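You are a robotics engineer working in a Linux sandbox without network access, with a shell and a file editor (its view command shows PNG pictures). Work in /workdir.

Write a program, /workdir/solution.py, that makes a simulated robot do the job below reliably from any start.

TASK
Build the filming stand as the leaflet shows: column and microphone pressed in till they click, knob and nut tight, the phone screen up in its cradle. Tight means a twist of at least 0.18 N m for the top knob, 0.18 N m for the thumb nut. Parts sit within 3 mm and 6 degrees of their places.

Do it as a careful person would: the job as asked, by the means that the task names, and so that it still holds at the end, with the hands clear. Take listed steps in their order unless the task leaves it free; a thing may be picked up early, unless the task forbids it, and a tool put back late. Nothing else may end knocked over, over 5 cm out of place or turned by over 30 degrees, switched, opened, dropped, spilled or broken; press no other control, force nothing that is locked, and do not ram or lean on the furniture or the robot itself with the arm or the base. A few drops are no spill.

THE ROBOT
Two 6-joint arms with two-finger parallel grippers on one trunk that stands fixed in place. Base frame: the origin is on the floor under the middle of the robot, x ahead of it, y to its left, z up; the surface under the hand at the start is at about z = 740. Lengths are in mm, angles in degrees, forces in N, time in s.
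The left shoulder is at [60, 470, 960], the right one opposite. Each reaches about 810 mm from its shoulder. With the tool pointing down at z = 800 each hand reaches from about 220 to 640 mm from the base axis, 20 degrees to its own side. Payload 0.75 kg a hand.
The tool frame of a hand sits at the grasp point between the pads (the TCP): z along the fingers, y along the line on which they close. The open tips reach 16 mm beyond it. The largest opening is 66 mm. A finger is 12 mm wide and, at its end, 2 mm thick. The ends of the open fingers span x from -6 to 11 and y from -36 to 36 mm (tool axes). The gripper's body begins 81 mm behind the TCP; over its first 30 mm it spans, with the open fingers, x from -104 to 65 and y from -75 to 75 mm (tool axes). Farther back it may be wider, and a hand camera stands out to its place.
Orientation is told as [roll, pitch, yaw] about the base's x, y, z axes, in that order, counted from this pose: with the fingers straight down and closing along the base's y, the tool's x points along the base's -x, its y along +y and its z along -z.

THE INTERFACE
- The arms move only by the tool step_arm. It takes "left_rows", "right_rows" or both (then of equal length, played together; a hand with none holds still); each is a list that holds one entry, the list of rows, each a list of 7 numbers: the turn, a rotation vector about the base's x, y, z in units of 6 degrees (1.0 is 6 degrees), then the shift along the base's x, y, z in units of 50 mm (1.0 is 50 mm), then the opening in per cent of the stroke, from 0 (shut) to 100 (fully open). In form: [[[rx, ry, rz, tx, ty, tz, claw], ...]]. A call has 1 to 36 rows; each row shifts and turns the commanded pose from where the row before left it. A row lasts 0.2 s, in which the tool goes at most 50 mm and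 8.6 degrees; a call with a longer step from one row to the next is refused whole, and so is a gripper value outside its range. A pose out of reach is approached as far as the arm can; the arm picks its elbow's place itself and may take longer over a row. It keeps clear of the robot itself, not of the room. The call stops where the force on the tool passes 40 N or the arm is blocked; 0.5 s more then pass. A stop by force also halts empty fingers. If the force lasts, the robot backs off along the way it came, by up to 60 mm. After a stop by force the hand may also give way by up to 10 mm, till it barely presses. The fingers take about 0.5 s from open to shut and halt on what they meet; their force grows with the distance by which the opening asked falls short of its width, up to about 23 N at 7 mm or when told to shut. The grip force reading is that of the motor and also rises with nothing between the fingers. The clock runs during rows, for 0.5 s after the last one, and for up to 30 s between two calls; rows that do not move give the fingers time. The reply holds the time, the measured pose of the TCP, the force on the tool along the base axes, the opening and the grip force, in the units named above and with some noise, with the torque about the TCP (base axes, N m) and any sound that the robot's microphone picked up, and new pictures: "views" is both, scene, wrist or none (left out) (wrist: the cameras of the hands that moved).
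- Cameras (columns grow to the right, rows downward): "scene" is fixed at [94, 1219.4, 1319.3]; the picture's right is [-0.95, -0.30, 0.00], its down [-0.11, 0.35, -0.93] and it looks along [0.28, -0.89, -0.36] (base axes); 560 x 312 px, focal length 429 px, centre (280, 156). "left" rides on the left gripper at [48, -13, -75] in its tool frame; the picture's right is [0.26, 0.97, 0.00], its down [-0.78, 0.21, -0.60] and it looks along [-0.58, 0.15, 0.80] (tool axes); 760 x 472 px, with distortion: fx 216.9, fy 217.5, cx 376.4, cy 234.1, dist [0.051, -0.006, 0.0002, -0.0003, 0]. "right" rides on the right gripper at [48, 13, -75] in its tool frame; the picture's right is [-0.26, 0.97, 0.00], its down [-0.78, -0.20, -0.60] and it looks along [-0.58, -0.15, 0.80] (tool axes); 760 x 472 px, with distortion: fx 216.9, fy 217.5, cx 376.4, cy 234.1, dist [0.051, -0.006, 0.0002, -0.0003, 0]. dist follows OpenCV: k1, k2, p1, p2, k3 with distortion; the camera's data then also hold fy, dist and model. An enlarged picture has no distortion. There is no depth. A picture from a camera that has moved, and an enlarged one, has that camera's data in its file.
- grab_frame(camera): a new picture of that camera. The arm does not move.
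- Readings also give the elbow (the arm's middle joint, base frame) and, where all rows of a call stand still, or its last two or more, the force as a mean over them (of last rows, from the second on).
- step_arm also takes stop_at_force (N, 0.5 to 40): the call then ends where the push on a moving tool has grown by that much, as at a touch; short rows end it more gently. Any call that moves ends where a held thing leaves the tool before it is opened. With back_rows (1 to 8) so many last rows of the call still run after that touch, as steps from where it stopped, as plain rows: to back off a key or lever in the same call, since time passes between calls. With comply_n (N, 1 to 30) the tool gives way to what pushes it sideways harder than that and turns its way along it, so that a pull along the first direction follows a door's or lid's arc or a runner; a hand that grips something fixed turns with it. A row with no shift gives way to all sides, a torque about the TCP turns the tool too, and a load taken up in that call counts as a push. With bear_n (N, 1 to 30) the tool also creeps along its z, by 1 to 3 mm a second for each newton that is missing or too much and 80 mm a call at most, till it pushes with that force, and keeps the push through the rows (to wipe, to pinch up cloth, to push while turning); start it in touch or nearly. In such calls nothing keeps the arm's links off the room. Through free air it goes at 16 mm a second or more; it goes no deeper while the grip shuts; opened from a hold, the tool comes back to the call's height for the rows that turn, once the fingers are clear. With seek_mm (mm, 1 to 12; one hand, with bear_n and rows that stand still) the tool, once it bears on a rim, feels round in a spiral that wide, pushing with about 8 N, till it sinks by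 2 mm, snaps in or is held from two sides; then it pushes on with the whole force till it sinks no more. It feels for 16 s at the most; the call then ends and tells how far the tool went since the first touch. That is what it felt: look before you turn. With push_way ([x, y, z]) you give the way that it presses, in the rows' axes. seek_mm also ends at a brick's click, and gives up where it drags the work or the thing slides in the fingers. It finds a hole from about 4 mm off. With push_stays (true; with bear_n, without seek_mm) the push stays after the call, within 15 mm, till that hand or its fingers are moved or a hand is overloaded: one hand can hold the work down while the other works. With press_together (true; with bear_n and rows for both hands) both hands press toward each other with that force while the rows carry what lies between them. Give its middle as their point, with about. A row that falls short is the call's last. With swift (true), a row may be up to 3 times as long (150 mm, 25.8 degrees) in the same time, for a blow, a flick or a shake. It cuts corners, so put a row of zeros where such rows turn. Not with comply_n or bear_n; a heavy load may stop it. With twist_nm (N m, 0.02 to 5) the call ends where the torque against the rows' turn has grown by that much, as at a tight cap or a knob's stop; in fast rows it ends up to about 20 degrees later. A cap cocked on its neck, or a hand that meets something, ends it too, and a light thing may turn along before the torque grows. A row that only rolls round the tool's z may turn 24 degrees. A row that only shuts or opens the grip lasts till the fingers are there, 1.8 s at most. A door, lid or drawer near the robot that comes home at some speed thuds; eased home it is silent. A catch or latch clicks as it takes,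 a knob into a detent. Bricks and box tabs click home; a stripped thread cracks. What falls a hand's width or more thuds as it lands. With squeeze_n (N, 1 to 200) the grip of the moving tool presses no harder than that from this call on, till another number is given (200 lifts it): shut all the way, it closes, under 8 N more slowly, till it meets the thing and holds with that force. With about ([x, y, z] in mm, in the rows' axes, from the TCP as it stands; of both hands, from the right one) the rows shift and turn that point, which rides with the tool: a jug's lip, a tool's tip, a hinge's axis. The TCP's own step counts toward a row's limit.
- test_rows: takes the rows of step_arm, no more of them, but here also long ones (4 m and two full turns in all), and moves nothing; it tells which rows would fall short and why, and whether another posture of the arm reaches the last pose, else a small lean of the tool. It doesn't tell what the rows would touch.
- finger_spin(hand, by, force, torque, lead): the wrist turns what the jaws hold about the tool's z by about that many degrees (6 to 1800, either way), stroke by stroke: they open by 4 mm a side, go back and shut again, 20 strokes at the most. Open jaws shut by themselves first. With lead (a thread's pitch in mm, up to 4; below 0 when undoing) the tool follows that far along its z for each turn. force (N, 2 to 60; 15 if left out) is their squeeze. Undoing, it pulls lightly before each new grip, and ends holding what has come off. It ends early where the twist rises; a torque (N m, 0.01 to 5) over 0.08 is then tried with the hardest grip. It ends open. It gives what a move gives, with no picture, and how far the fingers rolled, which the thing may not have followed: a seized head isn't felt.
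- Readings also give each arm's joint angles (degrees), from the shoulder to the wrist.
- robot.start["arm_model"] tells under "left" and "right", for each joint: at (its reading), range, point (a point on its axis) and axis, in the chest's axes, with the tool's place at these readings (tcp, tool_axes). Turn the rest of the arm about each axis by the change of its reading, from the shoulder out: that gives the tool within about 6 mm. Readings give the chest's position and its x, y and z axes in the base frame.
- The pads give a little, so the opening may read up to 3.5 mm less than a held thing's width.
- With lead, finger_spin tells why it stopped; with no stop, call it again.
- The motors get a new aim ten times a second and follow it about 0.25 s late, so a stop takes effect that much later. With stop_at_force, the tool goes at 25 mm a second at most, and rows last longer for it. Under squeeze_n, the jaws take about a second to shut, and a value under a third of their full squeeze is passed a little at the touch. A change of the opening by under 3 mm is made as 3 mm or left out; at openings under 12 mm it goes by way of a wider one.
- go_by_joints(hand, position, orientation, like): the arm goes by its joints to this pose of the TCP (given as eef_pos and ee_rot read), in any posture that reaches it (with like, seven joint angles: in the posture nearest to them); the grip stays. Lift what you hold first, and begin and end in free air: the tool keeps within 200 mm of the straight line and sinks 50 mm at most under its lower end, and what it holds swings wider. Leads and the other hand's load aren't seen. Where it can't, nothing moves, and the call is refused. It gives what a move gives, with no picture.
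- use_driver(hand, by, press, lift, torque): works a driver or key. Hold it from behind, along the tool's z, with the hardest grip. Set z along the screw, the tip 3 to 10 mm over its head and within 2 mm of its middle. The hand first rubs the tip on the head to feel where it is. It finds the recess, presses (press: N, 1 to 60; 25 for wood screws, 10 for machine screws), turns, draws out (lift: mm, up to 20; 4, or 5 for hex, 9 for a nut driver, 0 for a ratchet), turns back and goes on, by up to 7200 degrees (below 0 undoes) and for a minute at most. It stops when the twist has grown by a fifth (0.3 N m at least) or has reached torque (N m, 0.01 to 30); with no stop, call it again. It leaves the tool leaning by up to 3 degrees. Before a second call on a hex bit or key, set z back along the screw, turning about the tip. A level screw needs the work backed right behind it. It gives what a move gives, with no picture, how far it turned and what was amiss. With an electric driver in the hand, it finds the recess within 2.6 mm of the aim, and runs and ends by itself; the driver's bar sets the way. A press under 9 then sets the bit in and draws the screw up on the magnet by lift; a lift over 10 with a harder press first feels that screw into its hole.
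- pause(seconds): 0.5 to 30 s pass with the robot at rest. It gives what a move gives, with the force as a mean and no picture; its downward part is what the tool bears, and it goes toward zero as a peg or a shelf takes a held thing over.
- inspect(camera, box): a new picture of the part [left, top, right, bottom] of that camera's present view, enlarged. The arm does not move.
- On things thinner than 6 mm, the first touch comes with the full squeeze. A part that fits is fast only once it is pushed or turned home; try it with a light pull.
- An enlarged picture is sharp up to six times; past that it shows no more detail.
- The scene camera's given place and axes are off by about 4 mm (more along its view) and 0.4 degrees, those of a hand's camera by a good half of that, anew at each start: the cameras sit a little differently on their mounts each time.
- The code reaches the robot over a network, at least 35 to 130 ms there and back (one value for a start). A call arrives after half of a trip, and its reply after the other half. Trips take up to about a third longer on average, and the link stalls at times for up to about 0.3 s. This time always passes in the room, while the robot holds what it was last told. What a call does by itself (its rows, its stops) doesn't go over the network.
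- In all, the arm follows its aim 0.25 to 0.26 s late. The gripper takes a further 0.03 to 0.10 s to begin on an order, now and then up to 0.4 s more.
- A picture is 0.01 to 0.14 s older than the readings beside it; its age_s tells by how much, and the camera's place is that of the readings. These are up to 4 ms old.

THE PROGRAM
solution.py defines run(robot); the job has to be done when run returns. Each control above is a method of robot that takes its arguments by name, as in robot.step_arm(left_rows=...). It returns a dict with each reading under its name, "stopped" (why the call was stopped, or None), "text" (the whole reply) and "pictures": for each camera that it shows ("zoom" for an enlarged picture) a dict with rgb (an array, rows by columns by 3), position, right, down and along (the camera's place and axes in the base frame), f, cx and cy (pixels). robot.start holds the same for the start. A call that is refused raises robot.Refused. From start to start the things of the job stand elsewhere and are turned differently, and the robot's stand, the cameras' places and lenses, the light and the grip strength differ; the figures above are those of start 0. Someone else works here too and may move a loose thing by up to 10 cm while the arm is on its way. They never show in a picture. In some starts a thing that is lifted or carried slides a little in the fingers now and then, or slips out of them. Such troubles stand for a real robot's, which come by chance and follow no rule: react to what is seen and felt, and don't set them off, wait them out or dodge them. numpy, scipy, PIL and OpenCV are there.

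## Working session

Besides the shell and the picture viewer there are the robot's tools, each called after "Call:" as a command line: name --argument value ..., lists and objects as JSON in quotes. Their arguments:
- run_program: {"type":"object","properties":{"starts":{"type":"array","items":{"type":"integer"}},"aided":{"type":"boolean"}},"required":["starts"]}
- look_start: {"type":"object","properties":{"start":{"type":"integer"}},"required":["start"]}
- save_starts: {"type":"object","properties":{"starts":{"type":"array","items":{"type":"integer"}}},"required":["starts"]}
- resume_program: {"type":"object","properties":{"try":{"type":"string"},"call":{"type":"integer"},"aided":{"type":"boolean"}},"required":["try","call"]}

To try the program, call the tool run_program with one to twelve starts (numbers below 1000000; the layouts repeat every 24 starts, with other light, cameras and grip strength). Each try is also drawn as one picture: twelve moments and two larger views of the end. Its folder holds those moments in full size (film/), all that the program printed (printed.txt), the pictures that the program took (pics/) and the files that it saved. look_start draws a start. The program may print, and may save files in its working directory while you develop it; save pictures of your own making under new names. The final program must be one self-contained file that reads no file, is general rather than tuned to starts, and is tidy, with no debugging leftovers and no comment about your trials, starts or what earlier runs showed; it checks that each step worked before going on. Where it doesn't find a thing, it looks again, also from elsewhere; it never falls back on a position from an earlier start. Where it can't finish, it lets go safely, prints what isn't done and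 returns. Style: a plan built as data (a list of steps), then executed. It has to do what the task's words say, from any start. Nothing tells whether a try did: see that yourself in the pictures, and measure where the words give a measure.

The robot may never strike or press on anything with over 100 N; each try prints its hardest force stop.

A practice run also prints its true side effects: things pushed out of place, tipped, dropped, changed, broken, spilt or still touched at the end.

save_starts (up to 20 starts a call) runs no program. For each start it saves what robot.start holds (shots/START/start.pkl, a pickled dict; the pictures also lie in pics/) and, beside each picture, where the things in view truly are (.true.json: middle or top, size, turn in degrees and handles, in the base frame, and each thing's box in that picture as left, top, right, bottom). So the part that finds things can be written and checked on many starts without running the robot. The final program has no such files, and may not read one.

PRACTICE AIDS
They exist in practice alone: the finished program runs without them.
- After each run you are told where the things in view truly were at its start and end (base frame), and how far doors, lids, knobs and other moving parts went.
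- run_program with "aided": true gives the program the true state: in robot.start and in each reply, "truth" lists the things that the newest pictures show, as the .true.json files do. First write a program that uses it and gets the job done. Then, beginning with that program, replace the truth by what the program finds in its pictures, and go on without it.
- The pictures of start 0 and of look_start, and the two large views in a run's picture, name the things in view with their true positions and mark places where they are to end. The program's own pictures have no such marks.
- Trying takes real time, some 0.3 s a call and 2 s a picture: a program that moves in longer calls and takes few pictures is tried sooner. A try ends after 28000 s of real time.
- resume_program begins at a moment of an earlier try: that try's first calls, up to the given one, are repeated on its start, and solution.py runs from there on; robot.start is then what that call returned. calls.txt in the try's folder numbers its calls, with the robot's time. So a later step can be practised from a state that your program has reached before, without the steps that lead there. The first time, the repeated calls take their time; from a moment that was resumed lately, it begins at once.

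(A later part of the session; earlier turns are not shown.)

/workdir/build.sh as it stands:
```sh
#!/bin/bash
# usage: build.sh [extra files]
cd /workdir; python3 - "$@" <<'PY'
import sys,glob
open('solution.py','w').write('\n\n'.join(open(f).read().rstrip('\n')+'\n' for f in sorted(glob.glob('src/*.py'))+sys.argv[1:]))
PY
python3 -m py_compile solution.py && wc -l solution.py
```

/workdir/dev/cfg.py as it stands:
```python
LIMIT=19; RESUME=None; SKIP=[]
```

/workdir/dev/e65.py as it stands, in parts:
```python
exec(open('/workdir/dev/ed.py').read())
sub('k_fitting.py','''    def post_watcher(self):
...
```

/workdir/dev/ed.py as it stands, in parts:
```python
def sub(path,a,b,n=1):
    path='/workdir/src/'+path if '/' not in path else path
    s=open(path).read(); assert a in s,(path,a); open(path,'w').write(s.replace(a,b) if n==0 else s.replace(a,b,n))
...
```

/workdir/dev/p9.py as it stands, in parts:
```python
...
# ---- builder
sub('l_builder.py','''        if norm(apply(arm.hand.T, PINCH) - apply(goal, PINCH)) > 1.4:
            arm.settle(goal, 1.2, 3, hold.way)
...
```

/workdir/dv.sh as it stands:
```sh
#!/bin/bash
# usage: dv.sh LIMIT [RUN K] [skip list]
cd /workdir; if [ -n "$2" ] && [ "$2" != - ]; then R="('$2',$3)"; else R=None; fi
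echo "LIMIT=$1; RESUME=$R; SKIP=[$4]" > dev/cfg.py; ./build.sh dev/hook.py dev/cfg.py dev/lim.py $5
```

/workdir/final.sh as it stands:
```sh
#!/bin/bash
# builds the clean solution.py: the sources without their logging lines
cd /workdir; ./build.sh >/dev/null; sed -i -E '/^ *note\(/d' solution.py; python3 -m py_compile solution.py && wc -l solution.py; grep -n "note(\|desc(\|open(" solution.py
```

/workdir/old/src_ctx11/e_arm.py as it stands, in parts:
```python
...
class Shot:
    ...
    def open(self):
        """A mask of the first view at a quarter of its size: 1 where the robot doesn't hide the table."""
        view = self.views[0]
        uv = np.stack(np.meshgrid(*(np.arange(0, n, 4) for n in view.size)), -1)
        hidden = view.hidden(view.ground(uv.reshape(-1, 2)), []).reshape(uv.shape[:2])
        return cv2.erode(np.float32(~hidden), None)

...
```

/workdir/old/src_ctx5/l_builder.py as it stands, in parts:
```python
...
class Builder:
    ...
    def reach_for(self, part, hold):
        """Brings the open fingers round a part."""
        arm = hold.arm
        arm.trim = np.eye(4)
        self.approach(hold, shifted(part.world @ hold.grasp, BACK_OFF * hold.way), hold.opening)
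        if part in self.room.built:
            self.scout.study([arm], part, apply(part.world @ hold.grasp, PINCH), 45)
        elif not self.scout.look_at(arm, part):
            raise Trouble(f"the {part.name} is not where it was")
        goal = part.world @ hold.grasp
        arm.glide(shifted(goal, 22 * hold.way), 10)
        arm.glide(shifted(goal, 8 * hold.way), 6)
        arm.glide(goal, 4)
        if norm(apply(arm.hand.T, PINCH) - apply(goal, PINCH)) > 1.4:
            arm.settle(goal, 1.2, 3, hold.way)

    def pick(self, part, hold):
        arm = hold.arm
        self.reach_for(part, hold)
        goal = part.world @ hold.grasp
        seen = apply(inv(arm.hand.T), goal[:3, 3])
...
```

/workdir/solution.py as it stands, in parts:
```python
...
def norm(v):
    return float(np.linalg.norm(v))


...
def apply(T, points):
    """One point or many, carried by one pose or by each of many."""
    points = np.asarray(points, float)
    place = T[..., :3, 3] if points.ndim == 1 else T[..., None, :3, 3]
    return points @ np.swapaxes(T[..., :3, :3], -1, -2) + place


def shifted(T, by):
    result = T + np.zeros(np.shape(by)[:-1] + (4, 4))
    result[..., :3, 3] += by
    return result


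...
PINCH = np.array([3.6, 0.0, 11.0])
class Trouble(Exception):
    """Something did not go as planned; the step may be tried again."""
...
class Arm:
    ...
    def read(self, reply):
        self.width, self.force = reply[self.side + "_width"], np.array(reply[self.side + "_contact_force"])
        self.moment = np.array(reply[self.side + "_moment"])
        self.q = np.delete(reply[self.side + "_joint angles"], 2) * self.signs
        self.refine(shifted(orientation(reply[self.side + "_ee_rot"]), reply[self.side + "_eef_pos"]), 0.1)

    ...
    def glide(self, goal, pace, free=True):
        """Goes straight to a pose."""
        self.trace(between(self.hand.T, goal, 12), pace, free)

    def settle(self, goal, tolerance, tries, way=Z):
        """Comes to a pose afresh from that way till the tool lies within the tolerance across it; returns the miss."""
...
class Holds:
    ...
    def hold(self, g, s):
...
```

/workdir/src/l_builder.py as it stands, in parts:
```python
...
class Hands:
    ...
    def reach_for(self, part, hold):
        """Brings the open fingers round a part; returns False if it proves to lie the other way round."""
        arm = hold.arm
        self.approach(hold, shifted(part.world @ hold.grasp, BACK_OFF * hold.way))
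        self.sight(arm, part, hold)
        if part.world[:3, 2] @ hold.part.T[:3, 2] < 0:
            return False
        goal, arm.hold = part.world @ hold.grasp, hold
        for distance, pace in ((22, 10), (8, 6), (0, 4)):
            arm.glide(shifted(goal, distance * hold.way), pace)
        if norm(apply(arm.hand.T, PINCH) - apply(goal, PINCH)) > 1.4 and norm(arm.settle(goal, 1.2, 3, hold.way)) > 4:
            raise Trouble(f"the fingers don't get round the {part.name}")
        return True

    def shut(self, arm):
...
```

```bash
cd /workdir && cat src/j_scout.py src/m_plan.py; cat dev/ed.py
```

```text
# ---------------------------------------------------------------------------
# Looking
# ---------------------------------------------------------------------------
PARKED = np.array([-8.0, -20.0, 105.0, 0.0, 90.0, 0.0])
# Where the right hand looks over its half of the table from: x, y, azimuth and tilt (the left one's are mirrored),
# and how these change from one round of looking to the next
LOOKOUTS = [(-120, -260, 0, 12), (-20, -400, 75, 15), (30, -300, 140, 0), (-40, -140, -70, 5), (-150, -150, 35, 25)]
DETOURS = [(0, 0, 0, 0), (30, -90, -35, 5), (-50, 70, 40, 10)]
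HAND_DOUBT, SEAT_DOUBT = (1.5, 1.5, 1.5, 0.25, 0.25, 0.25), (0.3, 0.3, 0.5, 0.4, 0.4, 0.8)
BASE_DOUBT, GRIP_DOUBT = (1.5, 1.5, 0.1, 0.03, 0.03, 0.6), (2, 0.6, 2, 1.5, 3, 1.5)
LOOSE_DOUBT = (3, 3, 1, 1, 1, 3)
GOOD_FIT, FAIR_FIT = 0.68, 0.52


class Scout:
    """Keeps the room's picture of the world true."""

    def __init__(self, robot, room):
        self.robot, self.room, self.seats = robot, room, {}

    def park(self, arm):
        if np.abs(arm.q - PARKED).max() > 3:
            self.room.travel(arm, PARKED)

    def shoot(self, arm):
        whole = arm.picture()
        middle = arm.picture(whole.ground(np.array([(190, 10), (570, 250)])))
        whole.cast = middle.cast = colour_cast(whole)
        return Shot(arm, [whole, middle])

    def sweep(self, arm, detour):
        """Shots of the arm's half of the table from all its lookouts."""
        shots = []
        for x, y, azimuth, tilt in np.add(LOOKOUTS, detour):
            T = shifted(aimed(azimuth * arm.sign, tilt), (x, y * arm.sign, 280))
            inward = unit((arm.root[:3, 3] - T[:3, 3]) * (1, 1, 0))
            q = arm.joints(shifted(T, np.outer(np.arange(0, 300, 10), inward)))
            q[:, 4:] = q[:, 4:].clip(JOINT_LOW[4:] + 5, JOINT_HIGH[4:] - 5)
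            movers = arm.movers(np.nan_to_num(q), Arm.STROKE, arm.load)
            room = clearance(movers, self.room.obstacles() + arm.other.bodies, 30)
            costs = strain(q) + np.arange(len(q)) + crowding(room, 15, 30, 5)
            if np.isfinite(costs.min()):
                with suppress(Trouble):
                    self.room.travel(arm, q[costs.argmin()])
                    shots.append(self.shoot(arm))
                self.room.check_load(arm)
        self.park(arm)
        return shots

    def survey(self):
        """Finds the mat, calibrates the arms on it and finds the things."""
        room, mat = self.room, mat_in(self.robot.start["pictures"]["scene"])
        if mat is None:
            for arm in room.arms:
                self.park(arm)
            mat = mat_in(self.robot.grab_frame(camera="scene")["pictures"]["scene"])
        if mat is None:
            raise Trouble("the mat is nowhere to be seen")
        for arm in room.arms:
            arm.told_root = inv(mat) @ arm.shoulder
            arm.calibrate()
        room.locate_stand()
        shots = []
        for arm in room.arms:
            for detour in DETOURS:
                own = self.sweep(arm, detour)
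                if calibrate_on_mat(arm, own):
                    break
            else:
                raise Trouble(f"the {arm.side} camera doesn't show the mat clearly")
            shots += own
        room.locate_stand()
        self.take_stock(shots)

    def take_stock(self, shots=()):
        """Finds the base and all loose things afresh, looking from elsewhere as long as one is missing."""
        room, shots = self.room, list(shots)
        for detour in DETOURS:
            if any(detour) or not shots:
                shots += [shot for arm in room.arms for shot in self.sweep(arm, detour)]
            if not self.seek(shots):
                break
        if not room.built:
            raise Trouble("the base is nowhere to be seen")

    def seek(self, shots):
        """Finds the things in these shots; returns how many are missing."""
        room, missing = self.room, 0
        search = Search(shots, [])
        things = [search.leaflet()]
        base = search.find("base", [body.T for body in room.built[:1]])
        if base is None:
            return len(KINDS)
        room.built = room.built or [base]
        room.built[0].T = pose(base.place * (1, 1, 0), spin(2, yaw_of(base.T)))
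        things += room.built
        search, held = Search(shots, things), [arm.held for arm in room.arms if arm.held]
        for kind in KINDS:
            wanted = max(1, sum(step.part == kind and step.action == "fit" for step in PLAN))
            for _ in range(wanted - sum(body.name == kind for body in things + held)):
                body = search.find(kind, [body.world for body in room.loose(kind) if body not in held])
                things += [body] * bool(body)
                missing += not body
        room.things = things + held
        return missing

    def match(self, views, part, doubt, starts, enough=GOOD_FIT):
        """Fits a part to the views from these poses, the likeliest first, till a fit is good enough.

        Returns whether it was found."""
        before, rated = part.T, []
        for start in starts:
            part.T = start
            score = fit(views, [part], {part: doubt}, self.room.things, (5, 3, 1.5, 1))[part]
            strayed = norm(apply(part.T, part.shape.middle) - apply(start, part.shape.middle))
            rated.append((merit_of(score) - 0.07 * bool(rated) - 0.02 * max(strayed - 5, 0), part.T))
            if rated[-1][0] > enough:
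                break
        merit, T = max(rated, key=lambda entry: entry[0])
        part.T = T if merit > FAIR_FIT else before
        return merit > FAIR_FIT

    def look_at(self, arm, part):
        """Measures a standing part afresh; returns whether it is still about where it was."""
        view = arm.picture(apply(part.world, part.shape.hull * 1.15))
        found = self.match([view], part, LOOSE_DOUBT, [part.T, *shifted(part.T, circle(7, 0, n=6))])
        if found and part.name in TWO_FACED:
            self.tell_ends_apart(view, part)
        return found

    def tell_ends_apart(self, view, part):
        """Takes a part to lie that way round in which more of its edges show clearly and fewer are missing."""
        def evidence(T):
            part.T = T
            traces = traces_of([view], [part], self.room.things, 1)
            return sum(np.where(trace.matched(0.06), 2, -1).sum() for trace in traces)

        believed, part.T = part.T, part.T @ pose(2 * TWO_FACED[part.name] * Z, spin(0, 180))
        fit([view], [part], {part: LOOSE_DOUBT}, self.room.things)
        note("ENDS", part.name, tilt_of(believed), [evidence(T) for T in (believed, part.T)])
        part.T = max((believed, part.T), key=evidence)

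    def look_at_load(self, arm):
        """Measures how a part lies in the fingers, where it may have slid or swung; returns whether it was found."""
        part = arm.held
        view = arm.picture(apply(part.world, part.shape.hull * 1.15))
        slides = [(0, 0, 0), *(circle(7, 0, n=6)[:, [0, 2, 1]]), *(circle(14, 0, n=8)[:, [0, 2, 1]])]
        slips = [(slide, 0) for slide in slides]
        slips += [(0, angle * side) for angle in range(10, 91, 10) for side in (-1, 1)]
        starts = [pose(PINCH + slide, spin(1, angle)) @ pose(-PINCH) @ part.T for slide, angle in slips]
        starts[1:1] = part.T @ spin(2, [-15, 15, -30, 30] if KINDS[part.name][1] == 90 else [])
        return self.match([view], part, GRIP_DOUBT, starts)

    def study(self, arms, host, mouth, span, radii=(3, 1.5, 0.8)):
        """Measures, by the cameras of these arms, how the built and the held parts lie around the mouth."""
        room, base = self.room, self.room.built[0]
        held = [arm.held for arm in arms if arm.held]
        points = mouth + span * np.vstack([circle(1, -0.5, n=8), circle(1, 1, n=8)])
        views = [arm.picture(points) for arm in arms] + [arm.picture() for arm in arms if len(arms) == 1]
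        near = [body for body in room.built
                if body.shape.distance(apply(inv(body.world), mouth[None]), 200)[0] < 2 * span]
        free = {base: BASE_DOUBT, **{arm.hand: HAND_DOUBT for arm in arms}, **{part: GRIP_DOUBT for part in held}}
        free.update({body: SEAT_DOUBT for body in host.chain() + near if body is not base})
        scores = fit(views, held + near, free, room.things, radii, self.seats)
        for arm in arms:
            arm.keep_trim()
        return {body: merit_of(score) for body, score in scores.items()}

    def gauge(self, step, part, arms):
        """Measures how a part that was let go lies to its seat, first by these arms' cameras, then from elsewhere.

        Returns the step from the seat to the part, or None if the part isn't there."""
        room, seat = self.room, pose(step.seat)
        for arm in [None] * bool(arms) + room.arms:
            if arm:
                hiders = [body for body in room.standing if body is not part]
                shown = apply(part.world, part.shape.skin[part.shape.skin[:, 2] > part.shape.middle[2]])
                q, arms = room.vantage(arm, shown[thinned(len(shown), 30)], hiders), [arm]
                if q is None:
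                    continue
                room.travel(arm, q)
            part.T = self.seats[part]
            merits = self.study(arms, part, apply(part.world, part.shape.middle), step.span, (5, 3, 1.5, 0.8))
            if step.perches:
                views = [arm.picture(apply(part.world, part.shape.hull * 1.15)) for arm in arms]
                perches = [nudged(seat, np.array(perch)) for perch in step.perches]
                self.match(views, part, SEAT_DOUBT, [part.T, *perches], enough=1)
            if merits[part] > GOOD_FIT:
                return gap(seat, part.T)
            heights = np.arange(0, step.clear + 4, 4)
            points = apply(part.parent.world @ shifted(seat, np.outer(heights, Z)), part.shape.hull).reshape(-1, 3)
            starts = [part.T, *shifted(seat, np.outer(heights, Z))]
            if self.match([arm.picture(points) for arm in arms], part, (2, 2, 3, 4, 4, 4), starts):
                return gap(seat, part.T)
        return None
# ---------------------------------------------------------------------------
# The plan
# ---------------------------------------------------------------------------
LEAN = 7.0
CORNERS, ALL_ROUND, SIDES = (45, 135, 225, 315), tuple(range(0, 360, 45)), (90, 270)
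PHONE_PERCHES = ((0, 1, 3.5, 3.5, 0, 0), (0, -1, 3.5, -3.5, 0, 0), (1, 0, 3.5, 0, -7, 0), (-1, 0, 3.5, 0, 7, 0))


@dataclass(frozen=True)
class Step:
    """An action with a part: to fit it (to bring it to its seat, a place in its host's frame), press or tighten it.

    clear, gate: coming down, it is free till so many mm over its seat, and is guided from so many on;
    girth: half the width of the peg that it puts in (below 0: of the hole that it puts over a peg);
    bearings: the ways in which it may lean to get in, which is tried first unless the mouth is chamfered;
    drop: from so high it may be let fall; rocks: so often it is rocked free where it sticks;
    proud: so far over its seat it stays till it is pressed or screwed home; twist: the turn that starts its thread;
    span: how far around the seat the cameras look; perches: steps from its seat to where it may stay on the rim;
    lead: it is pressed home so many degrees turned within its play, which screwing on it turns back;
    torque: the least twist (N m) that counts as tight."""
    action: str
    part: str
    host: str = ""
    seat: tuple = ()
    gate: float = 0.0
    clear: float = 0.0
    girth: float = 0.0
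    bearings: tuple = ALL_ROUND
    chamfered: bool = True
    drop: float = 0.0
    proud: float = 0.0
    rocks: int = 2
    twist: float = 0.0
    span: float = 42.0
    perches: tuple = ()
    lead: float = 0.0
    torque: float = 0.0


PLAN = [
    Step("fit", "column", "base", (*COLUMN_AT, 14), 27.6, 27.6, 14, CORNERS, False, proud=2.5),
    Step("press", "column", lead=1.6),
    Step("fit", "microphone", "base", (*MIC_AT, 15.8), 13.8, 13.8, 3, chamfered=False, proud=2.5),
    Step("press", "microphone"),
    Step("fit", "short spacer", "column", (0, 0, 33.8), 159.4, 184, -14, CORNERS, drop=45),
    Step("fit", "yoke", "column", (0, 0, 88.8), 104.4, 129, -14, CORNERS, rocks=8),
    Step("fit", "long spacer", "column", (0, 0, 104.8), 88.4, 113, -14, CORNERS, drop=35),
    Step("fit", "boom", "column", (0, 0, 179.8), 13.4, 38, -14, CORNERS, rocks=5),
    Step("fit", "washer", "column", (0, 0, 195.8), 21.9, 21.9, -4, drop=9),
    Step("fit", "knob", "column", (0, 0, 204.8), 12.9, 12.9, -4, proud=9, twist=20),
    Step("tighten", "knob", torque=0.18),
    Step("fit", "lamp", "yoke", (LAMP_HOLE[0], -LAMP_HOLE[1], -8), 23.7, 23.7, 14.5, chamfered=False),
    Step("fit", "lamp", "yoke", (*LAMP_HOLE, -8), 23.7, 23.7, 14.5, chamfered=False),
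    Step("fit", "weight", "boom", (BOOM_STUD, 0, 15.8), 40.2, 40.2, -4, drop=27),
    Step("fit", "weight", "boom", (BOOM_STUD, 0, 27.8), 28.2, 28.2, -4, drop=15),
    Step("fit", "nut", "boom", (BOOM_STUD, 0, 39.8), 16.2, 16.2, -4, proud=13, twist=20),
    Step("tighten", "nut", torque=0.18),
    Step("fit", "cradle", "boom", (CRADLE_AT, 0, 15.8), 5.7, 5.7, -4, SIDES, span=70),
    Step("fit", "phone", "cradle", (0, 0, 7.4), 6.9, 6.9, 25, (0, 180), span=70, perches=PHONE_PERCHES),
]


def run(robot):
    builder, left = Builder(robot), list(PLAN)
    try:
        builder.scout.survey()
        while left:
            builder.carry_out(left[0])
            left.pop(0)
    except Trouble as trouble:
        print(f"Giving up: {trouble}. Not done:", ", ".join(f"{step.action} {step.part}" for step in left))
    builder.retire()
def sub(path,a,b,n=1):
    path='/workdir/src/'+path if '/' not in path else path
    s=open(path).read(); assert a in s,(path,a); open(path,'w').write(s.replace(a,b) if n==0 else s.replace(a,b,n))
def cut(path,a,b,new):
    path='/workdir/src/'+path if '/' not in path else path
    s=open(path).read(); i=s.index(a); j=s.index(b,i+1) if b else len(s); open(path,'w').write(s[:i]+new+s[j:])
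```

```bash
cd /workdir && python3 - <<'E'
exec(open('/workdir/dev/ed.py').read())
sub('l_builder.py','''        for distance, pace in ((22, 10), (8, 6), (0, 4)):
            arm.glide(shifted(goal, distance * hold.way), pace)
        if norm(apply(arm.hand.T, PINCH) - apply(goal, PINCH)) > 1.4 and norm(arm.settle(goal, 1.2, 3, hold.way)) > 4:
            raise Trouble(f"the fingers don't get round the {part.name}")
        return True
''','''        arm.glide(shifted(goal, 22 * hold.way), 10)
        for aim, pace in ((shifted(goal, 8 * hold.way), 6), (goal, 4)):
            arm.glide(aim, pace)
            miss = norm(apply(arm.hand.T, PINCH) - apply(aim, PINCH))
            if miss > 9:
                raise Trouble(f"something is in the fingers' way to the {part.name}")
        if miss > 1.4 and norm(arm.settle(goal, 1.2, 3, hold.way)) > 4:
            raise Trouble(f"the fingers don't get round the {part.name}")
        return True
''')
E
./final.sh; awk 'length>120' solution.py | head; cat dev/hook.py | head -120; cat dev/lim.py; ls runs | tail -20
```

```text
2725 solution.py

# ---- dev hooks
import pickle,time,traceback,os
from PIL import Image
np.set_printoptions(precision=2,suppress=True,linewidth=200)
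LOG=open('log.txt','w',buffering=1); DEV=dict(calls=0,t=0,n=0,t0=time.time(),fits=[],views=[])
def note(*a):
    print('%4d %5.0f'%(DEV['calls'],DEV['t']),*['%.2f'%x if isinstance(x,(float,np.floating)) else x for x in a],file=LOG)
class Spy:
    def __init__(s,r): s._r=r; s.start=r.start; s.Refused=r.Refused
    def __getattr__(s,n):
        def f(**k):
            DEV['calls']+=1; r=getattr(s._r,n)(**k); DEV['t']=r.get('time_s',DEV['t']); DEV['r']=r
            if n not in('inspect','grab_frame'):
                import re
                t=[l for l in re.sub(r"(left|right) joints allow a turn about the tool's z of: \[.*?\]|stops so far: \d+, the hardest at \d+ N","",r['text']).split('\n') if l.strip() and not l.startswith(('left_','right_','chest','time_s'))]
                if t: note('  >',*t)
            return r
        return f
def overlay(view,bodies,hiders,gamma=.7):
    im=(255*(view.rgb/255.)**gamma).astype(np.uint8)
    for t in traces_of([view],bodies,hiders,1):
        for q,m in zip(t.misses()[1],t.matched()): cv2.circle(im,(int(q[0]*16),int(q[1]*16)),13,(0,255,0) if m else (255,0,0),-1,cv2.LINE_AA,4)
    return im[::-1,::-1] if view.camera.world[2,1]>0 else im
def freeze(views,bodies,free,hiders,radii,priors):
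    ids={}
    def enc(b):
        if b is None: return None
        if id(b) not in ids:
            ids[id(b)]=[len(ids),None]; ids[id(b)][1]=(b.name,b.T.copy(),enc(b.parent),None if b.shape is None else float(b.shape.hull[:,1].mean()) if b.shape.corners else 0)
        return ids[id(b)][0]
    d=dict(views=[(cv2.imencode('.png',v.rgb)[1],v.f,v.centre,v.k,enc(v.camera),[enc(b) for b in v.blinders]) for v in views],bodies=[enc(b) for b in bodies],free={enc(b):s for b,s in free.items()},hiders=[enc(b) for b in hiders],radii=radii,priors={enc(b):T for b,T in (priors or {}).items()})
    d['nodes']=dict(ids.values()); return d
_fit=fit
def record(who,frozen,views,bodies,hiders,before,r):
    DEV['n']+=1; os.makedirs('fits',exist_ok=True); pickle.dump(frozen,open('fits/%03d.pkl'%DEV['n'],'wb'))
    note('fit%03d'%DEV['n'],who,' '.join('%s %.2f/%d'%(b.name[:6],*s) for b,s in r.items() if s[1] or len(r)<2),'|',' '.join('%s%s'%(b.name[:6],gap(T,b.T).round(1)) for b,T in before.items() if np.abs(gap(T,b.T)).max()>.6))
    if views:
        ims=[overlay(v,bodies,hiders) for v in views]; h=min(i.shape[0] for i in ims)
        Image.fromarray(np.hstack([i[:h] for i in ims])).save('fits/%03d.jpg'%DEV['n'],quality=85)
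def fit(views,bodies,free,hiders,radii=(4,2,1),priors=None):
    import sys
    who=sys._getframe(1).f_code.co_name; DEV['tries']=DEV.get('tries',0)+1
    if who in('rate','calibrate_on_mat','match','<lambda>'): return _fit(views,bodies,free,hiders,radii,priors)
    before={b:b.T for b in free}; frozen=freeze(views,bodies,free,hiders,radii,priors)
    r=_fit(views,bodies,free,hiders,radii,priors); record(who,frozen,views,bodies,hiders,before,r)
    return r
_match=Scout.match
def match(s,views,part,doubt,starts,**kw):
    import sys
    before={part:part.T}; frozen=freeze(views,[part],{part:doubt},s.room.things,(5,3,1.5,1),None); DEV['tries']=0
    found=_match(s,views,part,doubt,starts,**kw)
    record('%s x%d %s'%(sys._getframe(1).f_code.co_name,DEV['tries'],'' if found else 'LOST'),frozen,views,[part],s.room.things,before,_fit(views,[part],{},s.room.things,(1,)))
    return found
Scout.match=match
def desc(h):
    T=h.arm.frames(h.postures[0])[-1]; return '%s%.0f%s%s az%.0f c%.0f'%(h.arm.side[0],180-tilt_of(T),'u' if T[2,0]<0 else '^','d' if h.drop else '',np.degrees(np.arctan2(T[1,2],T[0,2])),h.cost)
def spy(cls,name,show):
    f=getattr(cls,name)
    def g(*a,**k):
        r=f(*a,**k); note(name,*show(r,*a,**k)); return r
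    setattr(cls,name,g)
spy(Builder,'choose',lambda r,s,step,*a,**k:('=====',step.part,r[0].place.round(),desc(r[1][0]),'|',desc(r[1][1]),apply(r[1][0].grasp,PINCH).round(),r[2]))
spy(Arm,'grip',lambda r,s,o:(o,s.width))
spy(Scout,'survey',lambda r,s:[a.errors.round(1) for a in s.room.arms])
spy(Scout,'seek',lambda r,s,shots:['stock_up',r,' '.join('%s%s'%(b.name[:5],b.place.round().astype(int)) for b in s.room.things)])
_init=Trouble.__init__
def _tinit(s,*a): _init(s,*a); note('TROUBLE',*a)
Trouble.__init__=_tinit
_run=run
def run(robot):
    try: _run(Spy(robot))
    except Exception: traceback.print_exc(file=LOG); print(traceback.format_exc()[-300:])
    note('real',time.time()-DEV['t0'],'cpu',time.process_time())

def save_state(b,name):
    B=b.room.things; ix=lambda x: None if x is None else B.index(x) if x in B else -1-[a.hand for a in b.room.arms].index(x)
    pickle.dump(dict(start=DEV['start'],calls=DEV['calls'],arms=[{k:getattr(a,k) for k in('told_root','errors','fixes','trim','aim','opening')}|dict(held=ix(a.held),lagstate=(a.lag.terms,a.lag.doubt)) for a in b.room.arms],
        things=[(x.name,x.T,ix(x.parent)) for x in B],built=[ix(x) for x in b.room.built],seats={ix(x):T for x,T in b.scout.seats.items()},foreseen=b.foreseen,clicks=sum(a.clicks for a in b.room.arms)-b.clicks),open(name,'wb'))
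def load_state(robot,path):
    d=pickle.load(open(path,'rb')); now=robot.start; robot.start=DEV['start']=d['start']; b=Builder(robot); DEV['calls']=d['calls']
    B=b.room.things=[Body(n,SHAPES[n],T) for n,T,_ in d['things']]; ob=lambda i: None if i is None else B[i] if i>=0 else b.room.arms[-1-i].hand
    for x,(_,_,p) in zip(B,d['things']): x.parent=ob(p)
    b.room.built=[B[i] for i in d['built']]; b.scout.seats={B[i]:T for i,T in d['seats'].items()}
    for a,s in zip(b.room.arms,d['arms']):
        a.__dict__.update({k:v for k,v in s.items() if k!='lag'}); a.lag.terms,a.lag.doubt=s.get('lagstate',(a.lag.terms,a.lag.doubt)); a.held=ob(s['held']); a.calibrate(); a.trim=s['trim']; a.read(now)
    b.placed=dict(zip([s for s in PLAN if s.action=='fit'],b.room.built[1:])); b.foreseen=d.get('foreseen',True); b.clicks=-d.get('clicks',0)
    if 'foreseen' not in d:
        B.append(Body('leaflet',SHAPES['leaflet'],pose((181,110,0))))
        for s,x in b.placed.items(): x.T=b.scout.seats[x]=pose(s.seat)
    b.room.locate_stand(); return b
def truth(arm,names=('top knob','stand base','thumb nut')):
    DEV['k']=DEV.get('k',0)+1
    if not DEV['start'].get('truth') or DEV['k']%3: return ''
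    T=arm.robot.grab_frame(camera=arm.side).get('truth') or []
    T=T['things'] if isinstance(T,dict) else T
    return [(t['name'][:9],t['centre'],t['yaw'],t['tilt']) for t in T if t['name'] in names]
SENDS=open('sends.pkl','wb')
_send=Arm.send
def _logged_send(s,aims,*a,**k):
    import sys
    f=sys._getframe(1); names=[]
    while f and len(names)<4: names.append(f.f_code.co_name); f=f.f_back
    rec=dict(side=s.side,aim0=s.aim.copy(),q0=s.q.copy(),aims=np.array(aims),held=s.held and s.held.name,who=names,tag=DEV.get('tag'),lag=s.lag.terms.copy())
    try: _send(s,aims,*a,**k)
    finally:
        pickle.dump(rec|dict(q=s.q.copy(),aim=s.aim.copy(),force=s.force,moment=DEV['r'][s.side+'_moment'],call=DEV['calls'],t=DEV['t']),SENDS); SENDS.flush()
Arm.send=_logged_send
_seek=Scout.seek
def seek(s,shots):
    import fcntl,gc,resource
    with open('/tmp/seek%d.lock'%(os.getpid()%2),'a') as f:
        fcntl.flock(f,fcntl.LOCK_EX); r=_seek(s,shots); View.level.cache_clear(); gc.collect()
    note('rss',resource.getrusage(0).ru_maxrss//1024); return r
Scout.seek=seek
def log_truth(robot,k):
    if DEV['start'].get('truth'): pickle.dump([robot.grab_frame(camera=c).get('truth') for c in ('scene','right','left')[:1+2*(k==19)]],open('truth_%d.pkl'%k,'wb'))
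def _run(robot):
    DEV['start']=dict(robot.start)
    if RESUME: builder=load_state(robot,'/workdir/runs/%s/state_%d.pkl'%RESUME)
    else: builder=Builder(robot); builder.scout.survey()
    try:
        for k in range(RESUME[1] if RESUME else 0,LIMIT):
            save_state(builder,'state_%d.pkl'%k); note('STATE',k,'real',int(time.time()-DEV['t0']))
            if k not in SKIP: builder.carry_out(PLAN[k])
            if k in(1,8,10,15,16): log_truth(robot,k)
        save_state(builder,'state_%d.pkl'%LIMIT); note('STATE',LIMIT)
    except Trouble as e: print('GAVE UP',e); builder.retire(); return
    if LIMIT==len(PLAN): builder.retire(); print('DONE'); log_truth(robot,19)
_print=print
def print(*a,**k):
    if k or not str(a[0]).startswith('Trouble in'): _print(*a,**k)
    else: _print(str(a[0])[10:80])
038_start374
039_start399
039_start400
039_start401
039_start402
039_start403
039_start404
039_start405
045_start401
045_start500001
045_start500007
045_start500008
045_start500009
045_start500013
045_start500015
045_start500029
045_start500036
045_start500039
045_start500047
045_start500050
```

```bash
cd /workdir && ./dv.sh 19 045_start500008 18 && grep -n "STATE 18" runs/045_start500008/log.txt && python3 -m py_compile solution.py
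```

```text
2881 solution.py
824:1263  2279 STATE 18 real 5682
```

Call:
resume_program --try "045_start500008" --call 1263

```text
start 500008: the program ran to its end; ended at 2360 s after 50 calls; force stops 0; side effects: none; picture: runs/046_start500008/film.png
truly, at the start (base frame, mm): short spacer middle [365.0, 155.0, 773.0], turned -90.0 degrees; long spacer middle [321.0, 81.0, 783.0], turned -117.0 degrees; lamp yoke middle [576.0, 221.0, 754.0], turned 99.0 degrees; spot lamp middle [535.0, -313.0, 769.0], turned -111.0 degrees; spot lamp middle [565.0, -375.0, 769.0], turned -90.0 degrees; camera boom middle [453.0, 205.0, 774.0], turned 0.0 degrees; thick washer middle [429.0, -390.0, 750.0], turned -104.0 degrees; counterweight middle [475.0, -200.0, 752.0], turned -90.0 degrees; counterweight middle [611.0, -192.0, 752.0], turned 164.0 degrees; phone cradle middle [365.0, 270.0, 753.0], turned -90.0 degrees; phone middle [375.0, -245.0, 762.0], turned -90.0 degrees; square column middle [533.0, -257.0, 759.0], turned 162.0 degrees; top knob middle [497.0, -432.0, 758.0], turned -54.0 degrees; thumb nut middle [550.0, -421.0, 754.0], turned 175.0 degrees; microphone middle [342.0, -393.0, 756.0], turned -127.0 degrees; stand base middle [450.0, -45.0, 767.0], turned -90.0 degrees
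truly, at the end (base frame, mm): short spacer middle [505.0, -43.0, 822.0], turned -179.0 degrees; long spacer middle [505.0, -43.0, 903.0], turned -90.0 degrees; lamp yoke middle [476.0, -43.0, 857.0], turned -89.0 degrees; spot lamp middle [453.0, -140.0, 864.0], turned 86.0 degrees; spot lamp middle [451.0, 52.0, 864.0], turned 179.0 degrees; camera boom middle [485.0, -43.0, 968.0], turned -90.0 degrees; thick washer middle [505.0, -43.0, 960.0], turned 139.0 degrees; counterweight middle [560.0, -43.0, 962.0], turned -153.0 degrees; counterweight middle [560.0, -43.0, 974.0], turned 116.0 degrees; phone cradle middle [415.0, -42.0, 964.0], turned -90.0 degrees; phone middle [415.0, -41.0, 969.0], turned -90.0 degrees; square column middle [505.0, -43.0, 869.0], turned -89.0 degrees; top knob middle [505.0, -43.0, 977.0], turned -146.0 degrees; thumb nut middle [560.0, -43.0, 988.0], turned 85.0 degrees; microphone middle [505.0, -105.0, 799.0], turned -88.0 degrees
DONE
```

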